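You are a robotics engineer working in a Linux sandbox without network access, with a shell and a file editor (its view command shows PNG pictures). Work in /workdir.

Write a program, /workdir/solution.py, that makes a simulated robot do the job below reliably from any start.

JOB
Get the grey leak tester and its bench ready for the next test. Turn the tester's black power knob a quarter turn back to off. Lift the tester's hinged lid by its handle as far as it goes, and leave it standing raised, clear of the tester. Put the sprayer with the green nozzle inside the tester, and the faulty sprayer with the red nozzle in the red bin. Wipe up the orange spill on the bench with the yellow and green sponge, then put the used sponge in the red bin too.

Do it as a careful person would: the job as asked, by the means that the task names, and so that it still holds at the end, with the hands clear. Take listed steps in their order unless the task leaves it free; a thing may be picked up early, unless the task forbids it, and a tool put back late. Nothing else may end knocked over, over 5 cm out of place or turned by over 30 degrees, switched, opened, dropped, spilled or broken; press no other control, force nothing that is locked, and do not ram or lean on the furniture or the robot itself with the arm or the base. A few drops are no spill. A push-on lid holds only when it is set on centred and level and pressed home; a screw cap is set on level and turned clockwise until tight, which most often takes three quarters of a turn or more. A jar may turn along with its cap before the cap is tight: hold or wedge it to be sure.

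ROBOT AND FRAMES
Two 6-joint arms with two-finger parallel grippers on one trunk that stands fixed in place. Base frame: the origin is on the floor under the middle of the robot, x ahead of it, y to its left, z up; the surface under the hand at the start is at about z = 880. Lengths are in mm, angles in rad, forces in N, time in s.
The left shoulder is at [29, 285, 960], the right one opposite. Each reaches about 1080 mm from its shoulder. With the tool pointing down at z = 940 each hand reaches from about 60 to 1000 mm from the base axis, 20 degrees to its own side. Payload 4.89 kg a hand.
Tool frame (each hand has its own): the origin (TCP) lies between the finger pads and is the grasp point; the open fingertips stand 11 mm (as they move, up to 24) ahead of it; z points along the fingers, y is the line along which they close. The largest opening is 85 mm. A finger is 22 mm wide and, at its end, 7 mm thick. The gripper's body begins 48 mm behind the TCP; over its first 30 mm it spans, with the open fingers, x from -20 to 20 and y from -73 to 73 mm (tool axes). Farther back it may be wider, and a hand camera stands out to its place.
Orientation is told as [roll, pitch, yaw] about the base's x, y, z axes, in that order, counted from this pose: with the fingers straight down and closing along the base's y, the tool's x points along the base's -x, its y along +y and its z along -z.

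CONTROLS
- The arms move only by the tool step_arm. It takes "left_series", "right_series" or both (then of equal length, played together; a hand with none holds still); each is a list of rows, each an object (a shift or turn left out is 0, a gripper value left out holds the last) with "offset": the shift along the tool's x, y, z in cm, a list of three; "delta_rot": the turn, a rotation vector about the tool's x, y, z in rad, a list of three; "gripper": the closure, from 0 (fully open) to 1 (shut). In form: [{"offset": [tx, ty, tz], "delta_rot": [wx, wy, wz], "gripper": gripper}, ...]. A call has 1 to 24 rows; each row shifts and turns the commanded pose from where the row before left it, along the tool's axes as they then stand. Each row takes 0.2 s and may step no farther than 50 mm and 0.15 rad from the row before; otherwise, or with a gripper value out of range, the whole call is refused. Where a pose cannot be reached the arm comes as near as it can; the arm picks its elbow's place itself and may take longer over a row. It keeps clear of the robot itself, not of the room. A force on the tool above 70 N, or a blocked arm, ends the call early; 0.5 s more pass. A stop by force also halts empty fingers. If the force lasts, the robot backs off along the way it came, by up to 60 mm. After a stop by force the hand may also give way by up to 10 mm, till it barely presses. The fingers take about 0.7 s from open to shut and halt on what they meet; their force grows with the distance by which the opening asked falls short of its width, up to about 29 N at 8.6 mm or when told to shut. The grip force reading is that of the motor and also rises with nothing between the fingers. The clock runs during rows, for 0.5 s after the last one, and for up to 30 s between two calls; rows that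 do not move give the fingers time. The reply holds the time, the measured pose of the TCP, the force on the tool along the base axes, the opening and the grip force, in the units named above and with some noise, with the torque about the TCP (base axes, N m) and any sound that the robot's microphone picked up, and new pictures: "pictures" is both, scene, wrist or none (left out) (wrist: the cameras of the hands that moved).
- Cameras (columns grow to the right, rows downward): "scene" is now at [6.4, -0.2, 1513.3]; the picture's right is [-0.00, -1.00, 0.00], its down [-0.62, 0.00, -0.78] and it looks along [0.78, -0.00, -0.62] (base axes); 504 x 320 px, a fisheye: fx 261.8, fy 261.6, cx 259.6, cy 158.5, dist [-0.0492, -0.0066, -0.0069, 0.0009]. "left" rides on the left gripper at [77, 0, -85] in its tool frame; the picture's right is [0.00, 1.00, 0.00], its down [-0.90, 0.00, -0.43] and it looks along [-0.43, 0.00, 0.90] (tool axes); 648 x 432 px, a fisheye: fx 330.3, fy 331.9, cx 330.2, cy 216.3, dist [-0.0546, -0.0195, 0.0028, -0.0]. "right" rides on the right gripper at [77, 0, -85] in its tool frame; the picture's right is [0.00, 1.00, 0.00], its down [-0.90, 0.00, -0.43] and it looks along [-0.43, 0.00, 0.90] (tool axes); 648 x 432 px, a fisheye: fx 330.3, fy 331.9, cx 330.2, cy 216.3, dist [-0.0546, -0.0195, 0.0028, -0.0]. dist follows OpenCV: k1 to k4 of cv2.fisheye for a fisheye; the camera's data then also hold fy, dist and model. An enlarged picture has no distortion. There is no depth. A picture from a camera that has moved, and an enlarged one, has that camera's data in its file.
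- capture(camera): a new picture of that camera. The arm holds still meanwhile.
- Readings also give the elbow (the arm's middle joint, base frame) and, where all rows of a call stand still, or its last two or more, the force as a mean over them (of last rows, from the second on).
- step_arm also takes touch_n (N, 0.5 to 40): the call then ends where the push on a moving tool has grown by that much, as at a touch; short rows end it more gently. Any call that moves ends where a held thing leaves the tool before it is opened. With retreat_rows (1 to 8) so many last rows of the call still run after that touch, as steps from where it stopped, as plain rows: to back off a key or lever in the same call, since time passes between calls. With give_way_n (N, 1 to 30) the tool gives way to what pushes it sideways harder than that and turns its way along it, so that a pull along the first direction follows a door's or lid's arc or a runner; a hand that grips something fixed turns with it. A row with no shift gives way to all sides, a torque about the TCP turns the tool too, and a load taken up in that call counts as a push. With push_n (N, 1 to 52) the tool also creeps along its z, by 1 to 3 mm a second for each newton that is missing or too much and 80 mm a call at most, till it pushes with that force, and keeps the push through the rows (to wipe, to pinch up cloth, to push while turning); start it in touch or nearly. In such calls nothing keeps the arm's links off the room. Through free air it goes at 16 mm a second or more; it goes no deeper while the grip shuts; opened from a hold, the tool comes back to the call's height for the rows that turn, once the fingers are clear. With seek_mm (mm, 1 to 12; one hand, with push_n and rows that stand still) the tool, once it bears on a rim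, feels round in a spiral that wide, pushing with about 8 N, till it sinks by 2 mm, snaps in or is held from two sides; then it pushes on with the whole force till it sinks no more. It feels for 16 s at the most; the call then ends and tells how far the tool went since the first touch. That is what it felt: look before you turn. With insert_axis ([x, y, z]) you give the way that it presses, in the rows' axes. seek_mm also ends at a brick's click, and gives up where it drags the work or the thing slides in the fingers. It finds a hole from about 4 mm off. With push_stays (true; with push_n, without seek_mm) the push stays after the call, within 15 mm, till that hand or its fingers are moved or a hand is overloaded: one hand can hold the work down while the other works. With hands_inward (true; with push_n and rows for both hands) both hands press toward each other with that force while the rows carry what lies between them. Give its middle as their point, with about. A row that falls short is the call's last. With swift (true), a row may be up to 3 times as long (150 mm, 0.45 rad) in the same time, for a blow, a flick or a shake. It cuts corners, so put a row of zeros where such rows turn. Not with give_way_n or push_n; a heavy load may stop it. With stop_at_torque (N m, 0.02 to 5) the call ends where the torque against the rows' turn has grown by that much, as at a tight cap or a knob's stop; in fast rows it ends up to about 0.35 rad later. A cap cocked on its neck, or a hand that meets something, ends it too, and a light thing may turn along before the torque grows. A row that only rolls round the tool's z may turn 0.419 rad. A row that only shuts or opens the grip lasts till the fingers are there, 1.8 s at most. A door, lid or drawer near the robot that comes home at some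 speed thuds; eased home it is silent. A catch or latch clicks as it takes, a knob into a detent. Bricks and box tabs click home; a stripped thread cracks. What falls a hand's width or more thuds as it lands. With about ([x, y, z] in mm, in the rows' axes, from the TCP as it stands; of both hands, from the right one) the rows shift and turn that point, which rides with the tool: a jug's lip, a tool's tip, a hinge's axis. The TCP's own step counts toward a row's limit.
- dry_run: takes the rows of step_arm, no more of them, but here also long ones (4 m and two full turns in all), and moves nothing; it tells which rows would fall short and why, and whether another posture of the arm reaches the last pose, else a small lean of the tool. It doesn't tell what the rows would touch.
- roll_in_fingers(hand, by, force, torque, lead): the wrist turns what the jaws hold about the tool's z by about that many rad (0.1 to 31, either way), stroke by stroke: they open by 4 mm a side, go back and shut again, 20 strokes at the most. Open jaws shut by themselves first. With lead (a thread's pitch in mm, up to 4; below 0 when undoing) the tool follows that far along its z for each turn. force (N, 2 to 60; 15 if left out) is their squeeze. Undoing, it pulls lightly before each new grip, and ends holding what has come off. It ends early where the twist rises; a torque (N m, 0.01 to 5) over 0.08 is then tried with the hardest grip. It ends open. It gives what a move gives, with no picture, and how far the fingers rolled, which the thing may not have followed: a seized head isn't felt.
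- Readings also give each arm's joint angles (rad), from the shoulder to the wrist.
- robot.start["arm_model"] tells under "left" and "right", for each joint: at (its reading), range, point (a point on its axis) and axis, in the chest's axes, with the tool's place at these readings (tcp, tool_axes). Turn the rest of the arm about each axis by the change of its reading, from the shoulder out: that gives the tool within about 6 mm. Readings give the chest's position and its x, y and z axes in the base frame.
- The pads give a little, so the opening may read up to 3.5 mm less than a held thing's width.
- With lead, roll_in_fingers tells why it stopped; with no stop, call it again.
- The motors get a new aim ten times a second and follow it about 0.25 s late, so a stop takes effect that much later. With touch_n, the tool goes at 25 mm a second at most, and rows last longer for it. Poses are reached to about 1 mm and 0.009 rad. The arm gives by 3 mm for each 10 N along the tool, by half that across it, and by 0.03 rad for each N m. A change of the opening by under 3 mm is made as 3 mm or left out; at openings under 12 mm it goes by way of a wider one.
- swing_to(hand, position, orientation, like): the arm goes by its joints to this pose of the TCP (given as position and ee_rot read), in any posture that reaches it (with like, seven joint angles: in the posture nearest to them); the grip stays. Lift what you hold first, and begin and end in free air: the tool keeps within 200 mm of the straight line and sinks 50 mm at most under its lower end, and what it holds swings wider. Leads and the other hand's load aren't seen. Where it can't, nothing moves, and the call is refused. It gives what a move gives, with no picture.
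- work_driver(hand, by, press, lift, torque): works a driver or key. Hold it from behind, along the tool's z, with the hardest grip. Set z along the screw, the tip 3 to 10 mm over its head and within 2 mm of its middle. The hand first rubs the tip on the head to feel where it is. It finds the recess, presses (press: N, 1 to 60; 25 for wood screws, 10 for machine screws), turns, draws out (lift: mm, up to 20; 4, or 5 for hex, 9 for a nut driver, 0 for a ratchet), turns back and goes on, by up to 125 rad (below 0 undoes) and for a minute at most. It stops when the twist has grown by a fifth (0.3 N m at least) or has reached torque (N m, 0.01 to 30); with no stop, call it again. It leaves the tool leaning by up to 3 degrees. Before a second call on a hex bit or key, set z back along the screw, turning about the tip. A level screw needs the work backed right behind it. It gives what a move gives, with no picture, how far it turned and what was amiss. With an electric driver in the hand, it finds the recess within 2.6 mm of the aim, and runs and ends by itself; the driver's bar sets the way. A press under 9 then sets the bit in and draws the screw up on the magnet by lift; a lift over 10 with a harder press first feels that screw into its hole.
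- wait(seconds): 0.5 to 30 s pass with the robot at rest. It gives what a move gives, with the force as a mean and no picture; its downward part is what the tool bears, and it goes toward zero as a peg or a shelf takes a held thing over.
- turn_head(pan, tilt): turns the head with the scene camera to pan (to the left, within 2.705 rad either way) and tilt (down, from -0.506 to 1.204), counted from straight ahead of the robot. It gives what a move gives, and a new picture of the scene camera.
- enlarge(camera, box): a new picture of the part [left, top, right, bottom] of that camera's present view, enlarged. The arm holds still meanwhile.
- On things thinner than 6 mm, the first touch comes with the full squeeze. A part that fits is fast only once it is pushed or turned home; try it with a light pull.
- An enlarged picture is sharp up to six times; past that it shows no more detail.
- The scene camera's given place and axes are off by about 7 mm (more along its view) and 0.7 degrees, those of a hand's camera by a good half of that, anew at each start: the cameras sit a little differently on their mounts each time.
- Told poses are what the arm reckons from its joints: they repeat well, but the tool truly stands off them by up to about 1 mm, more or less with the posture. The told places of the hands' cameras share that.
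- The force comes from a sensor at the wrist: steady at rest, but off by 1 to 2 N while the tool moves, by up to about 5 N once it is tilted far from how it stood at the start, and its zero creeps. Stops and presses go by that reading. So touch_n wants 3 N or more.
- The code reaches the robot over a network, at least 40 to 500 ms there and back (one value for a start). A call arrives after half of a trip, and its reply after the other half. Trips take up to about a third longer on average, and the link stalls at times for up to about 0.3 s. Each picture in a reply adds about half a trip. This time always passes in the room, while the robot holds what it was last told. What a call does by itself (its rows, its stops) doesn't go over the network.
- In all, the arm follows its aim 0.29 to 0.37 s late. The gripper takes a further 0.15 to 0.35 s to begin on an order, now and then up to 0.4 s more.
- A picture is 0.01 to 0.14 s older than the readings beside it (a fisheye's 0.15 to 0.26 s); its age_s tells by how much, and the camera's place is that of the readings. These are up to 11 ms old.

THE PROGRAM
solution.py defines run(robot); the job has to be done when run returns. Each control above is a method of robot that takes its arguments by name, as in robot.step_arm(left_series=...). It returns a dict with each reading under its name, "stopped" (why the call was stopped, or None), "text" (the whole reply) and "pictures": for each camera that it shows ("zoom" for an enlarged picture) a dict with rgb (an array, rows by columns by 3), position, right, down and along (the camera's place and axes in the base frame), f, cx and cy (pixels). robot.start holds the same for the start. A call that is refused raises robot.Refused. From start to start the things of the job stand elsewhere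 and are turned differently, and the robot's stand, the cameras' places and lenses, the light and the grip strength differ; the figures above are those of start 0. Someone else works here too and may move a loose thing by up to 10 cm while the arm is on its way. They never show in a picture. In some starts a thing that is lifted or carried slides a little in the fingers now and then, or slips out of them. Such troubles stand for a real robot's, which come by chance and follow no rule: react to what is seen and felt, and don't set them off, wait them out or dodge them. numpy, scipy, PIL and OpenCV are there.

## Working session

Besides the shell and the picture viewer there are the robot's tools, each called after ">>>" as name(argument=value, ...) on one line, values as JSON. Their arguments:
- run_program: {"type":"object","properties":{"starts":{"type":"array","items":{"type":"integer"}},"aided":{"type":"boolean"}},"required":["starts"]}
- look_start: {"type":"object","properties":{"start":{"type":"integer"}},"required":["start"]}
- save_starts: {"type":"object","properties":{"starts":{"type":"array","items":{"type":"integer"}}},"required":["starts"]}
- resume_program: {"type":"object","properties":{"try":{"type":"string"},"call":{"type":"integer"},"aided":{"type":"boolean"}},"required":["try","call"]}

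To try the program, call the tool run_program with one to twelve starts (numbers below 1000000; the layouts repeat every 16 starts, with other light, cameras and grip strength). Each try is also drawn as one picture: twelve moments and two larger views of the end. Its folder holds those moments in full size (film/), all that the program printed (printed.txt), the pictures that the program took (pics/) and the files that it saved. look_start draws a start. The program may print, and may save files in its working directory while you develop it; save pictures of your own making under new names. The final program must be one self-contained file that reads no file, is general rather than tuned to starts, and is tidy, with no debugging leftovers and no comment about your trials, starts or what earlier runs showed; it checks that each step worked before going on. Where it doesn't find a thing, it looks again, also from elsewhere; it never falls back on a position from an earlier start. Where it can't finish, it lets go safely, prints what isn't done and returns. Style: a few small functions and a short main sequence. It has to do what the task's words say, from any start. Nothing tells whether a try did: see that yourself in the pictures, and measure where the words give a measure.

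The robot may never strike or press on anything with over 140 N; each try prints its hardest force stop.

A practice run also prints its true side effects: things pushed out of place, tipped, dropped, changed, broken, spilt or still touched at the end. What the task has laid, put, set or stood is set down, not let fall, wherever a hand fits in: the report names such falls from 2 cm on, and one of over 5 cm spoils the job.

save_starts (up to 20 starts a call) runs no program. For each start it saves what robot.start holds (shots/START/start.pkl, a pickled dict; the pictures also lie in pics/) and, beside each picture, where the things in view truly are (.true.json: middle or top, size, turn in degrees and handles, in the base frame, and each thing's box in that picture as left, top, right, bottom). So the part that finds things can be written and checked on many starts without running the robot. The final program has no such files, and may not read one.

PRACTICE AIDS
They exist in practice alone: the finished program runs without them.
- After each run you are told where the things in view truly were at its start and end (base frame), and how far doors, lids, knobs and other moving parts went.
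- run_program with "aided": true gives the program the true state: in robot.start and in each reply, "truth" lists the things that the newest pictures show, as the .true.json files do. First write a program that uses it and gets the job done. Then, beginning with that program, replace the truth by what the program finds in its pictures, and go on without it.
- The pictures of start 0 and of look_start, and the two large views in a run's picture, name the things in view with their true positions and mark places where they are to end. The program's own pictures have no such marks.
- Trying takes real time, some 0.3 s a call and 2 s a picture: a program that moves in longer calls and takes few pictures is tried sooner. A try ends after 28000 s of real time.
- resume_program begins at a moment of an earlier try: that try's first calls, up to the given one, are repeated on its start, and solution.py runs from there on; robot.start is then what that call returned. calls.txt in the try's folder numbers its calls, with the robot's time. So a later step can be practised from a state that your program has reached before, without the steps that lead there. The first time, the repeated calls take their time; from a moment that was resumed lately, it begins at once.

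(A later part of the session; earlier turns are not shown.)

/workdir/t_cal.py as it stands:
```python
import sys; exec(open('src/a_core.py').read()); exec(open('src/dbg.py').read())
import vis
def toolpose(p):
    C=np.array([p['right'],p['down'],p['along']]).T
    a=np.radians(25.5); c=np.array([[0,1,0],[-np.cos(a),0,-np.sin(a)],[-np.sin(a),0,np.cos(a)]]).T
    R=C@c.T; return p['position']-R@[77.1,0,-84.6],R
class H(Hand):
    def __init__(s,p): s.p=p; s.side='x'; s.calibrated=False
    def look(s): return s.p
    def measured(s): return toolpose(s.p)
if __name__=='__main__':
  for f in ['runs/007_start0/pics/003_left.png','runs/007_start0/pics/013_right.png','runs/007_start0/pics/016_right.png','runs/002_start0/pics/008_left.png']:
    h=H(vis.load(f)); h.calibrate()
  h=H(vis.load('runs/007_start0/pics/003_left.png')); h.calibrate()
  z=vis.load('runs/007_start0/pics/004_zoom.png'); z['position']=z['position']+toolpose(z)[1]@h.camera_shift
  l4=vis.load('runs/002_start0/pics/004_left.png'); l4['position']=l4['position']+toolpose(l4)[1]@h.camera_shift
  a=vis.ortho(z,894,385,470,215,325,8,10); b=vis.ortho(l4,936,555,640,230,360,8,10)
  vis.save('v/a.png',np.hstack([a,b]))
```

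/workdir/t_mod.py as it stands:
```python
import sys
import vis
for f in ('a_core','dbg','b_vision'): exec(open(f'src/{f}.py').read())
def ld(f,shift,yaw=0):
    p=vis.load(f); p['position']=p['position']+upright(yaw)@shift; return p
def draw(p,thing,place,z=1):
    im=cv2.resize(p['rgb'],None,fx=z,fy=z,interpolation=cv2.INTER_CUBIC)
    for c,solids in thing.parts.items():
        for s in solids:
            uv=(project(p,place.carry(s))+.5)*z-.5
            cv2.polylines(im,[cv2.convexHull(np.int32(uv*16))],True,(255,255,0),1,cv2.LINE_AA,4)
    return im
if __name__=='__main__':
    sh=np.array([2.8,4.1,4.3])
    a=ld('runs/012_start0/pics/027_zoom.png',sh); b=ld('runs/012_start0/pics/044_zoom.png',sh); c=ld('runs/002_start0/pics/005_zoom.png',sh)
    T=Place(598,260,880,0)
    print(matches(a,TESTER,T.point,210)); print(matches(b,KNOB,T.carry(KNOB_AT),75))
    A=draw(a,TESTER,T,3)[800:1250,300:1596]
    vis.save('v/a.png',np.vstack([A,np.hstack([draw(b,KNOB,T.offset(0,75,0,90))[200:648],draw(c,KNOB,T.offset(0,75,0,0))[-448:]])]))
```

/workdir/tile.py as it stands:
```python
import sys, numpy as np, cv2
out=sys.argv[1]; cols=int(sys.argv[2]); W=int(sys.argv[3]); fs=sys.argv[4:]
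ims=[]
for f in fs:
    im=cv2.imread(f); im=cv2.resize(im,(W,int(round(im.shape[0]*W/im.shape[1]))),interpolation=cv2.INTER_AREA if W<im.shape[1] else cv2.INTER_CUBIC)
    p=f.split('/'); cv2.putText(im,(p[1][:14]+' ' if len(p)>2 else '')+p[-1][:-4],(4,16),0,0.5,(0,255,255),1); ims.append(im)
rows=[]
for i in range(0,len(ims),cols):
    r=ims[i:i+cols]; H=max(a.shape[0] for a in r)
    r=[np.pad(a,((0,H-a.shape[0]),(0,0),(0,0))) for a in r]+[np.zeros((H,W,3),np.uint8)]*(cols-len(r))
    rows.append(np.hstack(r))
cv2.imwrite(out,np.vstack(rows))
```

```bash
cd /workdir && cat src/c_steps.py
```

```text
# ---------------------------------------------------------------- the tester

def find_tester(hand):
    """Finds the tester, then measures it from close by."""
    tester = find(hand, TESTER)
    hand.chamber = tester.offset(*CHAMBER_AT)
    hand.calibrate([tester.carry([-230, y, 0]) for y in (-60, -120, -180)])
    for _ in range(TRIES):
        over_panel(hand, tester)
        seen = examine(hand, TESTER, tester.point)
        if seen:
            return seen
        tester = find(hand, TESTER)
    raise Failed('the tester could not be measured')


def over_panel(hand, tester):
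    hand.travel(tester.carry([-35, -5, 180]), upright(tester.yaw))


def knob_is_off(hand, tester):
    """Whether the knob's blade lies along the panel."""
    over_panel(hand, tester)
    hand.grip(85)
    knob = examine(hand, KNOB, tester.carry(KNOB_AT))
    return knob is not None and abs(wrap(knob.yaw - tester.yaw - 90, 180)) < 12


def switch_off(hand, tester):
    """Turns the knob back to its stop, with the hand leaning away from the chamber's wall."""
    axes = leaning(upright(tester.yaw), tester.yaw, 25)
    grasp = tester.carry(KNOB_AT + 74 * Z) - 16 * axes[:, 2]
    clear = grasp - 70 * axes[:, 2]
    for _ in range(TRIES):
        hand.travel(clear, axes)
        hand.grip(34)
        if not hand.move((grasp, axes), step=8, touch_n=8) and 8 < hand.grip(0) < 16:
            hand.move((grasp, axes @ turn(Z, -86)), swing=4)
            hand.move((grasp, axes @ turn(Z, -96)), swing=1.7, stop_at_torque=0.3)
            debug('knob', hand.reply['text'][-200:].split('\n')[-2:], hand.read('wrist_force'))
        hand.grip(26)
        hand.go((clear, hand.axes), step=20)
        if knob_is_off(hand, tester):
            return
    raise Failed('the knob did not turn to off')


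def lid_pose(tester, angle, point, pitch, ahead):
    """The pose that brings a point `ahead` of the TCP to a point of the lid, with the fingers `pitch` below level."""
    axes = leaning(upright(tester.yaw + 90), tester.yaw, 90 - pitch)
    return tester.carry(HINGE_AT + turn(Y, angle) @ point) - ahead * axes[:, 2], axes


def lift_by_handle(hand, tester):
    """Swings the lid up by its handle as far as the arm reaches. Returns the lid's angle."""
    def on_handle(angle, gap=0):
        return lid_pose(tester, angle, HANDLE, max(45, angle - 10), 15 + gap)

    hand.travel(*on_handle(0, 70))
    hand.grip(34)
    angle = 0
    if not hand.move(on_handle(0), step=8, touch_n=8) and 8 < hand.grip(0) < 16:
        arc = [angle for angle in range(2, LID_STOP, 2) if all(hand.reaches(*on_handle(angle, gap)) for gap in (0, 65))]
        hand.go(*map(on_handle, arc), step=10)
        debug('lid', arc[-1], hand.read('wrist_force'), hand.read('grip_width'))
        angle = arc[-1] if hand.holds(8) else 0
    hand.grip(24)
    hand.go((hand.position - 65 * hand.axes[:, 2], hand.axes), step=15)
    return angle


def ease_to_stop(hand, tester, angle):
    """Eases the raised lid on to its stop with a fingertip behind the handle. Returns whether it got there."""
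    def on_face(angle):
        return lid_pose(tester, angle, [-205, 0, -10], 10, 24)

    position, axes = on_face(angle - 8)
    back = turn(Z, tester.yaw) @ -X
    hand.go((hand.position + 60 * back, hand.axes))
    hand.grip(0)
    hand.go((position + 70 * back + 30 * Z, axes), (position, axes))
    hand.move(*map(on_face, range(angle - 6, LID_STOP - 3, 2)), step=8, touch_n=14)
    debug('push', hand.read('wrist_force'), hand.reply['stopped'])
    stopped = hand.move(on_face(LID_STOP + 6), step=3, touch_n=8)
    miss = norm(hand.position - on_face(LID_STOP)[0])
    debug('stop', miss, hand.read('wrist_force'), hand.reply['stopped'])
    hand.go((hand.position + 170 * back, axes))
    hand.grip(85)
    return bool(stopped) and miss < 12


def raise_lid(hand, tester):
    for _ in range(TRIES):
        angle = lift_by_handle(hand, tester)
        if angle and ease_to_stop(hand, tester, angle):
            return
    raise Failed('the lid did not come up to its stop')


# ---------------------------------------------------------------- taking and putting

# Where the fingers take a thing, how wide they come down round it, and the opening they are then asked for.
Grasp = namedtuple('Grasp', 'position axes opening squeeze')
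SPRAYER_OUTLINE = np.array([[54, -41, 0], [54, 38, 0], [-82, 144, 0], [-50, 60, 0]])


def fingertips_at(hand, point, axes, opening):
    """A pose within reach with the lower fingertip at the height of a point between them."""
    _, axes = hand.within_reach(point + 75 * Z, axes)
    return point - 23 * axes[:, 2] + Z * (np.abs(axes[2, :2]) @ [11, opening / 2 + 7]), axes


def collar_grasp(hand, place):
    """Takes a sprayer across its collar, clear of the trigger, with the camera over its head if the wrist allows."""
    point, yaw = place.carry([-9.5, 2, 2]), place.yaw - 12 * place.side
    axes = upright(yaw + 180) if hand.twist(point, upright(yaw + 180)) < 140 else upright(yaw)
    return Grasp(*fingertips_at(hand, point, axes, 36), 36, 0)


def sponge_grasp(hand, place, box):
    """Takes the sponge across its width, leaning away from the bin if that is close."""
    point = place.carry([0, 0, 8])
    axes = min(upright(place.yaw), upright(place.yaw + 180), key=lambda axes: hand.twist(point, axes))
    knuckles = point + prism(rounded(28, 140, 1), -50, -50) @ axes.T
    lean = np.clip(8 - box.gap(knuckles, 240, 150).min(), 0, 16)
    return Grasp(*fingertips_at(hand, point, leaning(axes, bearing(box.point - point), lean), 30), 74, 30)


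def take(hand, thing, grasp_of):
    """Finds a thing, follows it if it is moved, and lifts it. Returns where it lay and the grasp."""
    hand.grip(85)
    place = find(hand, thing)
    for _ in range(2 * TRIES):
        grasp = grasp_of(place)
        hand.travel(grasp.position + 50 * Z, grasp.axes)
        expected, place = place, examine(hand, thing, place.point)
        if place and place.same_as(expected, thing.period):
            grasp = grasp_of(place)
            if close_on(hand, grasp):
                return place, grasp
        place = place or find(hand, thing)
    raise Failed(f'the {thing.name} could not be taken')


def close_on(hand, grasp):
    """Comes down, grips and rises again. Returns whether the thing came along."""
    above = grasp.position + 50 * Z, grasp.axes
    hand.travel(*above)
    hand.grip(grasp.opening)
    hand.move((grasp.position, grasp.axes), step=4, touch_n=6)
    debug('down', (hand.position - grasp.position).round(1), hand.reply['stopped'])
    if hand.position[2] < grasp.position[2] + 5:
        hand.grip(grasp.squeeze)
        debug('grip', hand.read('grip_width'), hand.read('finger_force'), hand.reply['time'])
        if not hand.holds(26):
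            hand.grip(grasp.opening)
    hand.taken_from = grasp
    hand.go(above, step=15)
    if not hand.holds(26):
        hand.grip(85)
    return hand.holds(26)


def set_down(hand, position, axes, slack):
    """Lowers the held thing by feel and lets go. If it lands over `slack` too high, lifts it again and returns False."""
    above = hand.position, axes
    for _ in range(2):
        if hand.position[2] > position[2] + 4:
            hand.move((position - 12 * Z, axes), step=4, touch_n=4)
            debug('lower', (hand.position - position).round(1), hand.read('wrist_force'), hand.read('ft_torque'), hand.read('grip_width'))
    rests = hand.position[2] < position[2] + slack
    if rests:
        hand.grip(hand.taken_from.opening + 1)
    hand.go(above, step=15)
    return rests


def put_back(hand, load=()):
    """Sets the held thing down where it was taken."""
    position, axes, _, _ = hand.taken_from
    hand.travel(position + 60 * Z, axes, load)
    set_down(hand, position, axes, 60)


def shows_in(hand, colour, holder, length, width):
    """Whether the hand's camera sees a patch of this colour in the bin or chamber below."""
    view = TopView(hand.look(), holder.point + 20 * Z, 200, 1.5)
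    gaps = [holder.gap(blob.mean(0), length, width) for blob in view.blobs(colour, 120, 20000)]
    debug('shows', colour, np.round(gaps), [len(blob) * 2.25 for blob in view.blobs(colour, 120, 20000)])
    return min(gaps, default=1) < 0


def moved_with(grasp, place, target):
    """The hand's pose once the thing that it took at `place` lies at `target`."""
    rotation = turn(Z, target.yaw - place.yaw)
    return target.point + rotation @ (grasp.position - place.point), rotation @ grasp.axes


def load_of(grasp, place):
    """A held sprayer's outline in the tool's frame."""
    return (place.carry(SPRAYER_OUTLINE) - grasp.position) @ grasp.axes


def sprayer_into_tester(hand):
    """Lays the green sprayer along the chamber."""
    chamber = hand.chamber
    for _ in range(TRIES):
        try:
            place, grasp = take(hand, GREEN_SPRAYER, lambda place: collar_grasp(hand, place))
            targets = [chamber.offset(8 * way, -48 * way * place.side, 0, 90 - 90 * way - 33 * place.side) for way in (1, -1)]
            position, axes = min((moved_with(grasp, place, target) for target in targets), key=lambda pose: hand.twist(*pose))
            hand.travel(position + 90 * Z, axes, load_of(grasp, place))
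            if not set_down(hand, position, axes, 18):
                put_back(hand, load_of(grasp, place))
                continue
        except Slipped:
            hand.travel(chamber.carry([30, 0, 130]), upright(chamber.yaw + 60))
        if shows_in(hand, 'green', chamber, 200, 280):
            return
    raise Failed('the green sprayer did not get into the tester')


def bin_below(hand, box):
    """Checks from above that the bin still stands at `box`; finds it anew if not."""
    found = matches(hand.look(), BIN, box.point, 320)
    return found[0][1] if found and found[0][0] > 0.6 else find(hand, BIN)


def facing_away(hand, box):
    """The bin's place with its x toward the end that is farther from the arm."""
    heading = hand.heading(box.point)
    return box._replace(yaw=heading + wrap(box.yaw - heading, 180))


def hover_over_bin(hand, box, pose_in, load=()):
    """Brings the hand above its pose in the bin, following the bin if it is moved. Returns the bin's place."""
    for _ in range(TRIES):
        position, axes = pose_in(facing_away(hand, box))
        hand.travel(at_height(position, OVER_BENCH), axes, load)
        seen = bin_below(hand, box)
        if seen.same_as(box, 180):
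            break
        box = seen
    return facing_away(hand, box)


def sprayer_into_bin(hand, box):
    """Lays the red sprayer corner to corner in the bin, head first. Returns the bin's place."""
    def pose_in(box):
        position, axes = moved_with(grasp, place, box.offset(-54, -4 * place.side, 3, -102 * place.side))
        return position + 8 * Z, leaning(axes, box.yaw, 10)

    for _ in range(TRIES):
        try:
            place, grasp = take(hand, RED_SPRAYER, lambda place: collar_grasp(hand, place))
            load = load_of(grasp, place)
            hand.travel(at_height(box.point - 320 * X, OVER_BENCH), grasp.axes, load)
            box = hover_over_bin(hand, box, pose_in, load)
            if not set_down(hand, *pose_in(box), 18):
                put_back(hand, load)
                continue
        except Slipped:
            pass
        box = look_into_bin(hand, box)
        if shows_in(hand, 'pale', box, 226, 131):
            return box
    raise Failed('the red sprayer did not get into the bin')


def look_into_bin(hand, box):
    hand.travel(at_height(box.carry([-30, 0, 0]), 1080), upright(90))
    hand.grip(85)
    return facing_away(hand, bin_below(hand, box))


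# ---------------------------------------------------------------- the spill

def find_spill(hand):
    """The points of the largest orange patch on the bench."""
    for picture in lookouts(hand):
        for blob in TopView(picture, [650, -50, BENCH], 650, 2).blobs('orange', 2000, 40000)[:1]:
            spill = spill_near(hand, blob.mean(0))
            if len(spill):
                return spill
    raise Failed('the spill was not found')


def spill_near(hand, middle):
    """The orange points round a spot of the bench, seen from above."""
    hand.travel(at_height(middle + 35 * X, 1200), upright(0))
    view = TopView(hand.look(middle, 150), middle, 140, 1)
    blobs = view.blobs('orange', 10)
    debug('spill', [(len(blob), blob.mean(0).round()) for blob in blobs])
    return np.vstack([np.empty((0, 3)), *blobs])


def wipe_over(hand, spill):
    """Presses the sponge on the bench beside the spill and draws it to and fro across it, lane by lane."""
    (near, right, _), (far, left, _) = spill.min(0), spill.max(0)
    reach = max(0, (far - near) / 2 - 25)
    lanes = (near + far) / 2 + np.linspace(-reach, reach, 2 + int(reach / 25))
    ends, axes = (left + 45, right - 45), upright(0)
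    start = np.array([lanes.mean(), ends[0], BENCH + 22])
    hand.travel(start + 35 * Z, axes)
    hand.move((start, axes), step=2, touch_n=6)
    debug('press', hand.position, hand.read('wrist_force'))
    strokes = [np.array([x, y, hand.position[2]]) for x in [lanes.mean(), *lanes] for y in (*ends, ends[0])]
    hand.go(*[(point, axes) for point in strokes], step=12)
    debug('wiped', hand.position, hand.read('wrist_force'))


def wipe_spill(hand, box):
    spill = find_spill(hand)
    middle = spill.mean(0)
    for _ in range(2 * TRIES):
        try:
            if not hand.holds(26):
                take(hand, SPONGE, lambda place: sponge_grasp(hand, place, box))
            wipe_over(hand, spill)
            spill = spill_near(hand, middle)
        except Slipped:
            continue
        if not len(spill):
            return
    raise Failed('some of the spill is left')


def sponge_into_bin(hand, box):
    """Sets the sponge down in the far half of the bin, beside the sprayer's tube."""
    def pose_in(box):
        return box.carry([38, -8, 40]), upright(box.yaw + 90)

    for _ in range(TRIES):
        try:
            if not hand.holds(26):
                take(hand, SPONGE, lambda place: sponge_grasp(hand, place, box))
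            box = hover_over_bin(hand, box, pose_in)
            if not set_down(hand, *pose_in(box), 45):
                put_back(hand)
                continue
        except Slipped:
            pass
        box = look_into_bin(hand, box)
        if shows_in(hand, 'sponge', box, 226, 131):
            return
    raise Failed('the sponge did not get into the bin')


# ---------------------------------------------------------------- the job

def run(robot):
    left, right = Hand(robot, 'left'), Hand(robot, 'right')
    right.park()
    tester = find_tester(left)
    left.chamber = right.chamber = tester.offset(*CHAMBER_AT)
    switch_off(left, tester)
    raise_lid(left, tester)
    sprayer_into_tester(left)
    left.park()
    right.calibrate([tester.carry([-200, y, 0]) for y in (-340, -400, -460)])
    box = sprayer_into_bin(right, find(right, BIN))
    wipe_spill(right, box)
    sponge_into_bin(right, box)
    right.park()
```

```bash
cd /workdir && cat runs/013_start0/printed.txt && ls runs/013_start0/pics | head -80 && cat t_cal2.py
```

```text
match tester 650 [0.81, 0.52] [605.5, 253.9, 880.0, -0.5, 1.0]
match tester 210.0 [0.93] [605.8, 255.1, 880.0, 0.0, 1.0]
calibrate left [10.18  8.86 -6.93] [-0.57  0.54  0.02  0.05]
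match tester 210.0 [0.92] [602.8, 255.1, 880.0, 0.0, 1.0]
SHORT left [596.04177598 330.11128156 968.50092459] [591.2 339.  967.9] time: 47.9
left_position: [591.2, 339.0, 967.9]
left_ee_rot: [-0.403, -0.058, 1.515]
left_wrist_force: [-16.0, 24.0, 3.1]
left_ft_torque: [0.77, 0.88, 0.16]
left_grip_width: 17.6
left_finger_force: 28.6
left_joint angles: [-0.103, 0.044, 0.0, 2.166, 2.616, 1.562, 1.401]
left_elbow: [78.9, 414.9, 138
knob ['head pan, tilt: [-0.002, 0.674]', 'stopped in row 6 (left hand): the torque grew by the amount asked; the commanded pose is now the measured one'] [-2.5  1.5  3.2]
match power knob 75.0 [0.89] [602.1, 330.1, 880.0, -88.2, 1.0]
lid 68 [-5.9 -1.9 -2.1] 12.0
push [-0.8 -0.7  0.1] None
stop 6.722532872289206 [ 3.4 -1.3  2.1] stopped in row 6 (left hand): the force on the tool changed by as much as was asked; the commanded pose now lies on the row's line, as far along as the tool got
match sprayer with the green nozzle 650 [0.83, 0.53] [463.1, -3.2, 880.0, -5.1, 1.0]
match sprayer with the green nozzle 112.5 [0.93] [464.4, -1.4, 880.0, -5.1, 1.0]
match sprayer with the green nozzle 112.5 [0.9] [460.7, -1.3, 880.0, -3.3, 1.0]
down [0. 0. 0.] None
grip 30.8 29.0 132.3
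lower [ 0.8  1.1 -0.7] [ 0.7 -0.3  1.2] [0.03 0.07 0.01] 30.8
shows green [-61.] [841.5]
calibrate right [-1.27  2.86  0.31] [ 0.12 -0.11 -0.   -0.  ]
match red bin 650 [0.99] [833.5, -152.3, 880.0, 0.0, 1.0]
match red bin 285.0 [0.99] [834.2, -150.6, 880.0, 0.0, 1.0]
match sprayer with the red nozzle 650 [0.59] [404.2, 265.8, 880.0, 0.9, 1.0]
match sprayer with the red nozzle 112.5 [0.82, 0.73] [405.8, 269.5, 880.0, 0.2, 1.0]
match sprayer with the red nozzle 112.5 [0.9, 0.65] [409.0, 270.3, 880.0, 0.7, 1.0]
down [ 2.7  0.  11.7] stopped in row 13 (right hand): the force on the tool changed by as much as was asked; the commanded pose now lies on the row's line, as far along as the tool got
match sprayer with the red nozzle 112.5 [0.9, 0.65] [409.9, 270.4, 880.0, 0.7, 1.0]
down [0. 0. 0.] None
grip 30.8 28.3 215.5
match red bin 320 [0.81] [835.6, -153.5, 880.0, 0.0, 1.0]
lower [-0.7 -3.3  0. ] [ 0.7 -0.8  1. ] [0.11 0.16 0.01] 29.6
match red bin 320 [0.95] [835.7, -152.2, 880.0, -0.2, 1.0]
shows pale [-31.] [2641.5]
spill [(5807, array([ 481., -223.,  880.]))]
match sponge 650 [0.96, 0.95, 0.95, 0.85] [1015.4, -607.9, 880.0, -21.1, 1.0]
match sponge 135.0 [0.79] [1014.4, -599.5, 880.0, -26.7, 1.0]
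match sponge 135.0 [0.98] [703.5, -397.2, 880.0, -51.1, 1.0]
match sponge 135.0 [0.98] [704.4, -399.0, 880.0, -50.0, 1.0]
down [0. 0. 0.] None
grip 33.6 11.0 281.9
press [ 482.  -127.2  917.6] [ 0.6 -0.2  4.3]
wiped [ 497.79017857 -127.92559524  917.6       ] [ 0.5 -1.4  3.6]
spill []
match red bin 320 [0.81] [838.2, -153.1, 880.0, -0.2, 1.0]
lower [-0.   2.1  5. ] [ 0.  -0.2  1.7] [ 0.09  0.01 -0.01] 33.2
lower [-0.   1.4  2.6] [0.  1.  3.2] [-0.04  0.03  0.  ] 33.2
match red bin 320 [0.88] [837.3, -153.0, 880.0, -0.7, 1.0]
shows sponge [-63.] [6378.75]
000_left.json
000_left.png
000_right.json
000_right.png
000_scene.json
000_scene.png
002_left.json
002_left.png
004_right.json
004_right.png
009_left.json
009_left.png
012_zoom.json
012_zoom.png
015_left.json
015_left.png
019_left.json
019_left.png
023_left.json
023_left.png
027_zoom.json
027_zoom.png
044_zoom.json
044_zoom.png
071_left.json
071_left.png
073_zoom.json
073_zoom.png
077_zoom.json
077_zoom.png
091_left.json
091_left.png
096_right.json
096_right.png
100_right.json
100_right.png
103_right.json
103_right.png
107_right.json
107_right.png
109_zoom.json
109_zoom.png
113_right.json
113_right.png
115_zoom.json
115_zoom.png
120_zoom.json
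120_zoom.png
129_zoom.json
129_zoom.png
140_right.json
140_right.png
149_right.json
149_right.png
151_right.json
151_right.png
155_right.json
155_right.png
158_zoom.json
158_zoom.png
162_right.json
162_right.png
164_zoom.json
164_zoom.png
167_zoom.json
167_zoom.png
170_zoom.json
170_zoom.png
188_zoom.json
188_zoom.png
191_right.json
191_right.png
201_right.json
201_right.png
203_right.json
203_right.png
import sys, vis
for f in ('a_core','dbg','b_vision'): exec(open(f'src/{f}.py').read())
out=[]
for fs in (['015_left','019_left','023_left'],['096_right','100_right','103_right']):
    P=[vis.load(f'runs/013_start0/pics/{f}.png') for f in fs]
    m=np.max([p['rgb'].max(2) for p in P],0)
    im=cv2.cvtColor(cv2.resize(m[230:360,130:520],None,fx=4,fy=4,interpolation=cv2.INTER_CUBIC),cv2.COLOR_GRAY2RGB)
    for tip,inw in (((205,280),1),((450,280),-1)):
        r,c=fingertip_edges(m,tip,inw); print(r,c)
        cv2.line(im,(int((tip[0]-170)*4),int((r-229.5)*4)),(int((tip[0]-90)*4),int((r-229.5)*4)),(255,0,0))
        cv2.line(im,(int((c-129.5)*4),0),(int((c-129.5)*4),520),(255,0,0))
    out.append(im)
vis.save('v/a.png',np.vstack(out))
```

View /workdir/runs/013_start0/film.png

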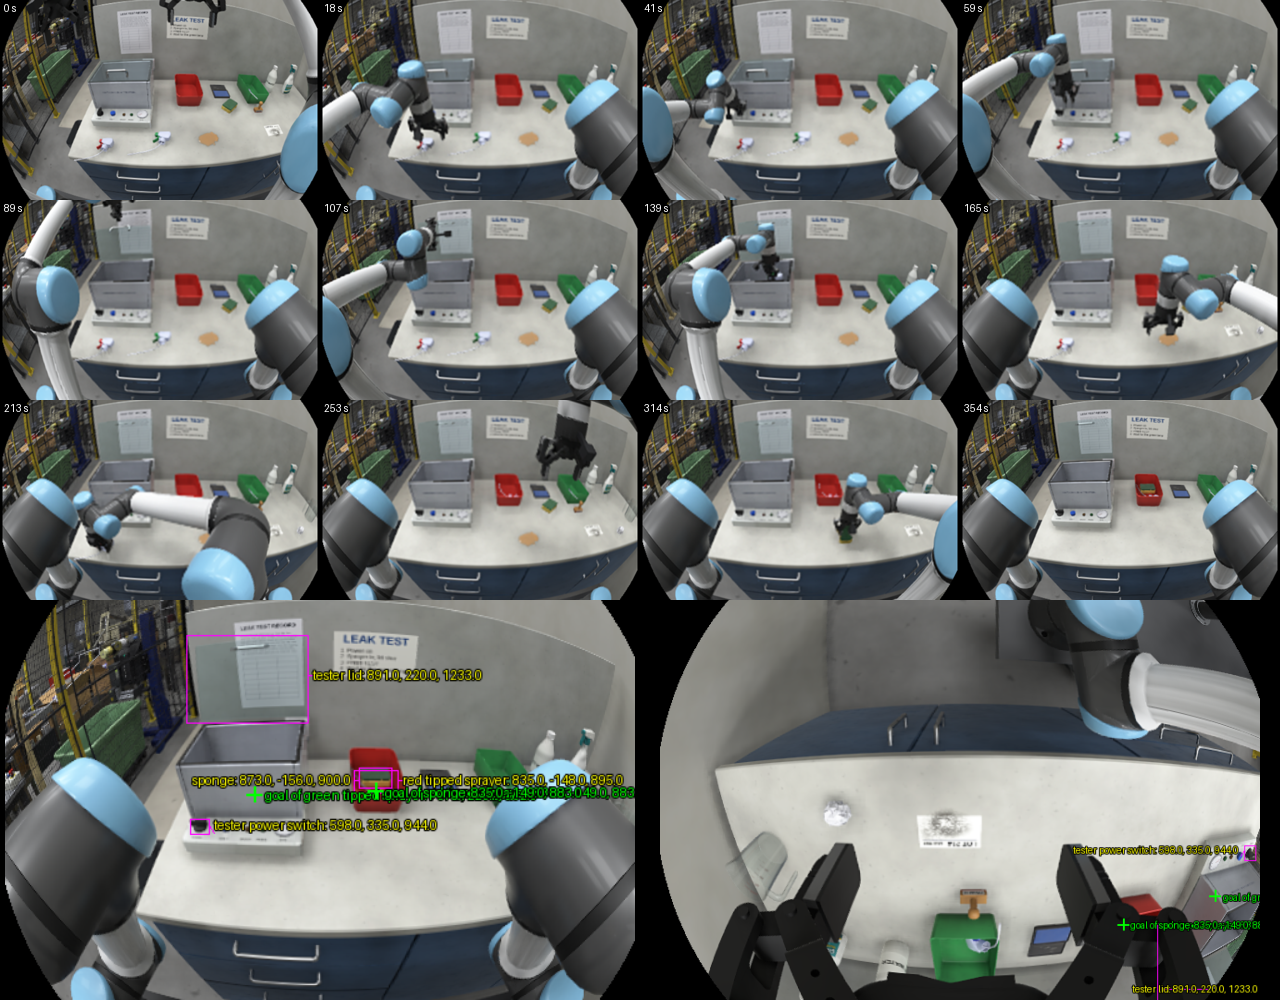

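```bash
cd /workdir && python t_cal2.py && python tile.py v/b.png 3 640 runs/013_start0/pics/015_left.png runs/013_start0/pics/019_left.png runs/013_start0/pics/023_left.png runs/013_start0/pics/096_right.png runs/013_start0/pics/100_right.png runs/013_start0/pics/103_right.png
```

```text
278.5 214.5
279.75 399.5
262.0 216.0
263.25 427.75
```

View /workdir/v/b.png

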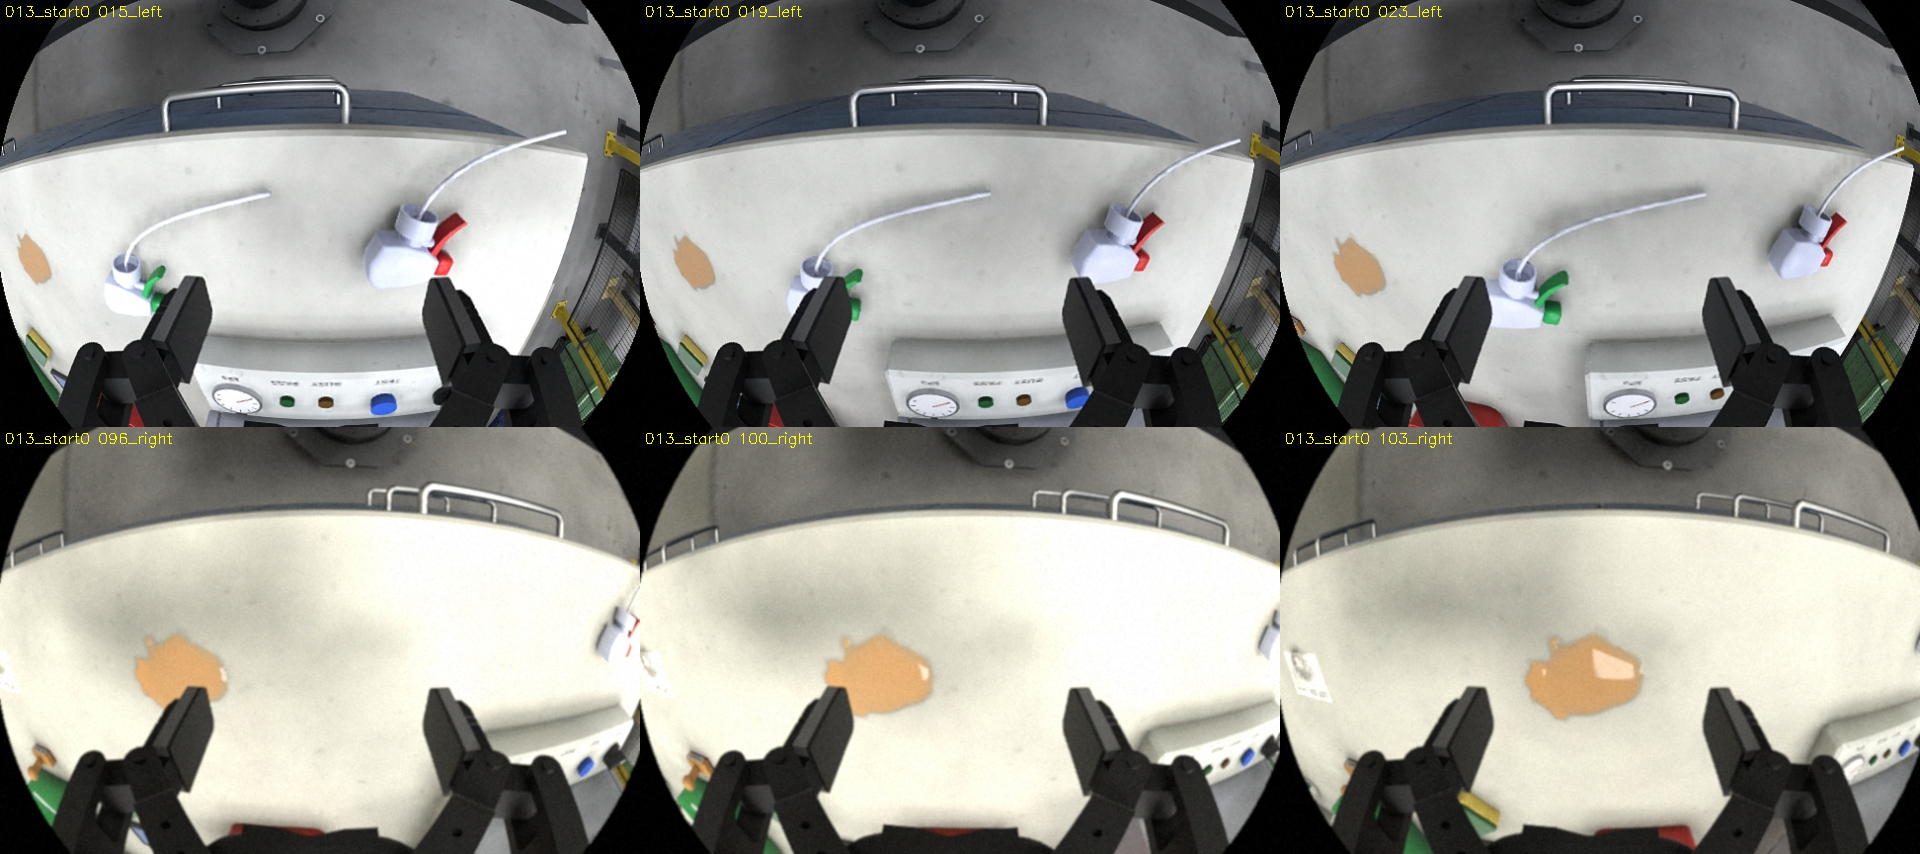

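View /workdir/v/a.png

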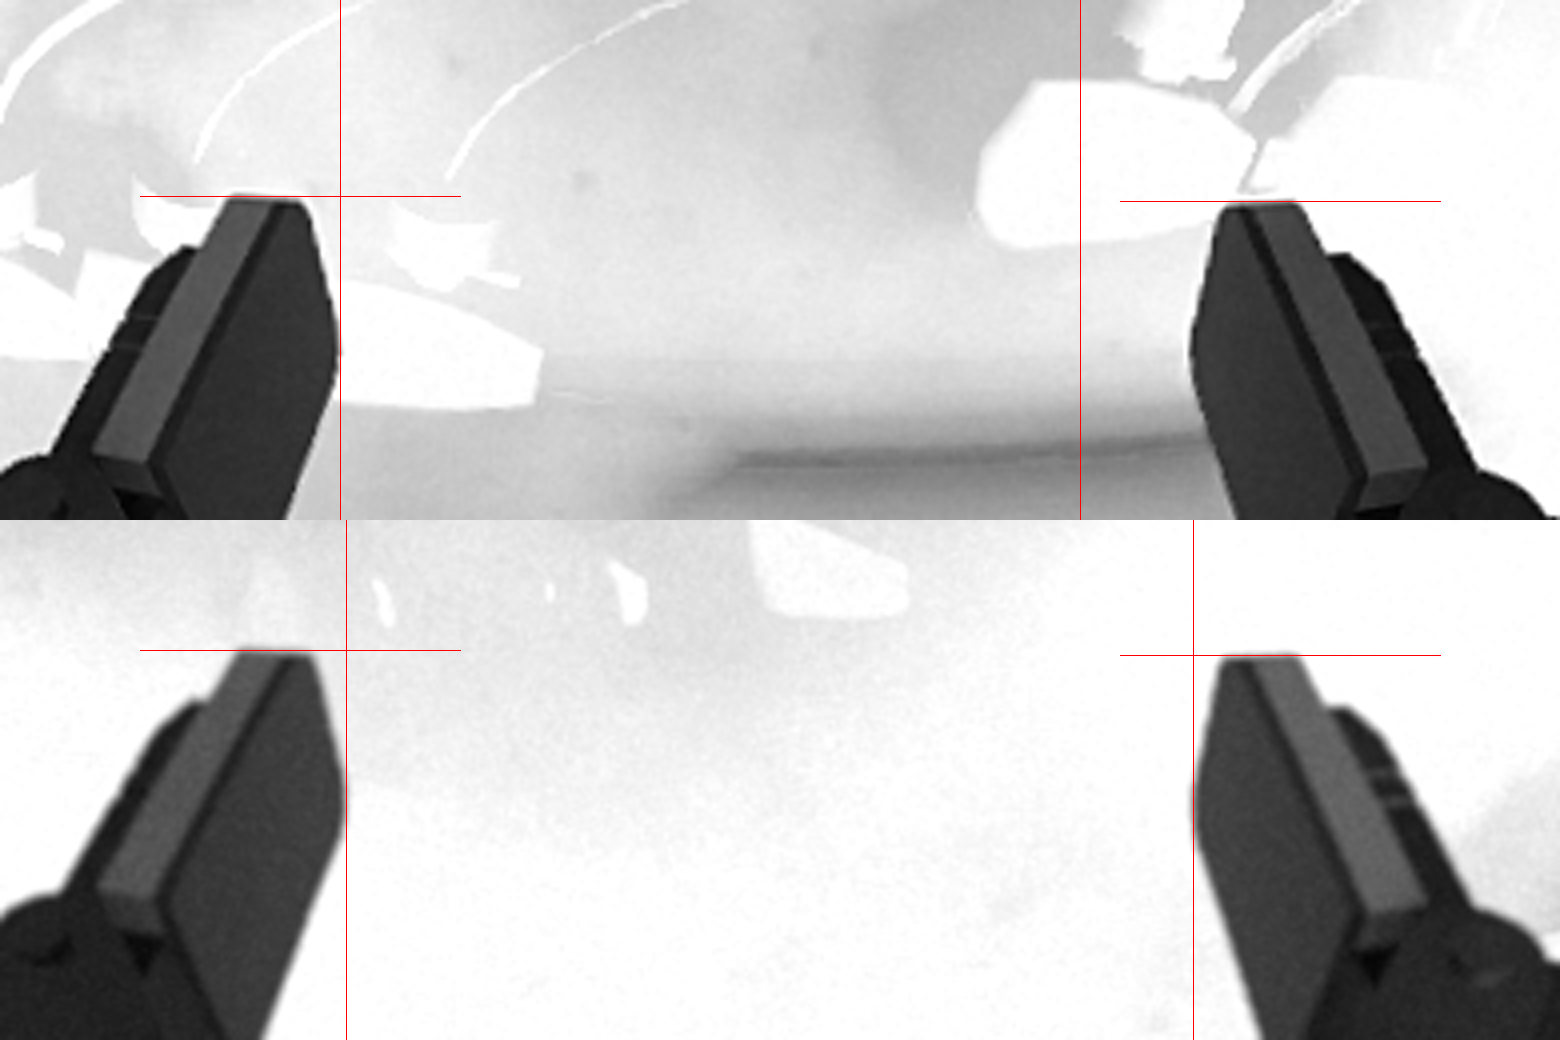

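```bash
cd /workdir && cat t_fit.py; cat t_mod2.py | head -60
```

```text
from t_mod2 import *
import t_mod
V+= [(ld2('runs/008_start0/pics/021_zoom.png',Rr),RED_SPRAYER),(ld2('runs/012_start0/pics/012_zoom.png',L),RED_SPRAYER),(ld2('runs/009_start0/pics/'+sorted(f for f in __import__('os').listdir('runs/009_start0/pics') if f.endswith('png'))[0],Rr),RED_SPRAYER)]
views=[]
for p,t in V:
    P=Place(406,270,880,0) if 'red' in t.name else Place(458.1,4.7,880,-5)
    views.append((TopView(p,P.carry([22,3,14]),70,0.5),P,'red' if 'red' in t.name else 'green'))
base=dict(nozzle=[(50, 32), (49, 22), (46, 20), (33, 22), (31, 25), (32, 35), (36, 38), (48, 36)],
 trig=[(30, 19), (25, 14), (10, 23), (13, 27),(-3, 39), (0, 43)],
 head=[(52, 18), (53, -30), (50, -37), (44, -40), (28, -39), (14, -31), (13, -14), (20, 7), (33, 22)],
 z=[(5,17),(5,18),(5,24),(14.5,15)],c=[(0,0)],neck=[(13, -13), (19, 6), (10, 8), (6, -12)])
keys=list(base); v=np.vstack([base[k] for k in keys]).astype(float); idx=np.cumsum([len(base[k]) for k in keys])[:-1]
def model(v,colour):
    n,t,h,z,c,k=np.split(v,idx)
    collar=np.array([turn(Z,-12)@[x,y,zz] for y,zz in disc(z[3][1],0,z[3][0]) for x in (-8,8)])+[*c[0],0]
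    return {colour:[prism(n,*z[0]),prism(t[:4],*z[1]),prism(t[2:],*z[1])],'pale':[prism(h,*z[2]),collar,prism(k,8,20)]}
def sc(v): return np.mean([w.overlap(model(v,c),P) for w,P,c in views])
best=sc(v); print(best)
for step in (2,1,1,.5,.5):
    for i in range(len(v)):
        for j in (0,1):
            for s in (step,-step):
                u=v.copy(); u[i,j]+=s; b=sc(u)
                if b>best+2e-4: v,best=u,b; break
    print(step,best)
for k,a in zip(keys,np.split(v,idx)): print(k,[tuple(x) for x in a.tolist()])
V2=[(p,t._replace(parts=model(v,'red' if 'red' in t.name else 'green'))) for p,t in V]
for p,t in V2[6:]: matches(p,t,np.array([406,270,880.]),110)
show(V2[:6])
from t_mod import *
L=np.array([2.8,4.1,4.3]); Rr=np.array([-1.27,2.86,0.31])
from t_cal import toolpose
def ld2(f,shift):
    p=vis.load(f); p['position']=p['position']+toolpose(p)[1]@shift; return p
V=[(ld2('runs/007_start0/pics/004_zoom.png',L),RED_SPRAYER),(ld2('runs/013_start0/pics/120_zoom.png',Rr),RED_SPRAYER),(ld2('runs/013_start0/pics/115_zoom.png',Rr),RED_SPRAYER),
   (ld2('runs/013_start0/pics/027_zoom.png',L),RED_SPRAYER),(ld2('runs/013_start0/pics/077_zoom.png',L),GREEN_SPRAYER),(ld2('runs/013_start0/pics/073_zoom.png',L),GREEN_SPRAYER)]
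def show(V):
  ims=[]
  for p,t in V:
    P=Place(406,270,880,0) if 'red' in t.name else Place(458,5,880,-5)
    m=matches(p,t,P.point,110)
    im=draw(p,t,P,4); c=(project(p,P.carry([20,0,15]))*4).astype(int); r=int(62*4*p['f']/norm(P.point-p['position']))
    im=np.pad(im,((800,800),(800,800),(0,0)))[c[1]-r+800:c[1]+r+800,c[0]-r+800:c[0]+r+800]
    ims.append(cv2.resize(im,(560,560),interpolation=cv2.INTER_AREA))
  vis.save('v/a.png',np.vstack([np.hstack(ims[:3]),np.hstack(ims[3:])]))
if __name__=='__main__': show(V)
```

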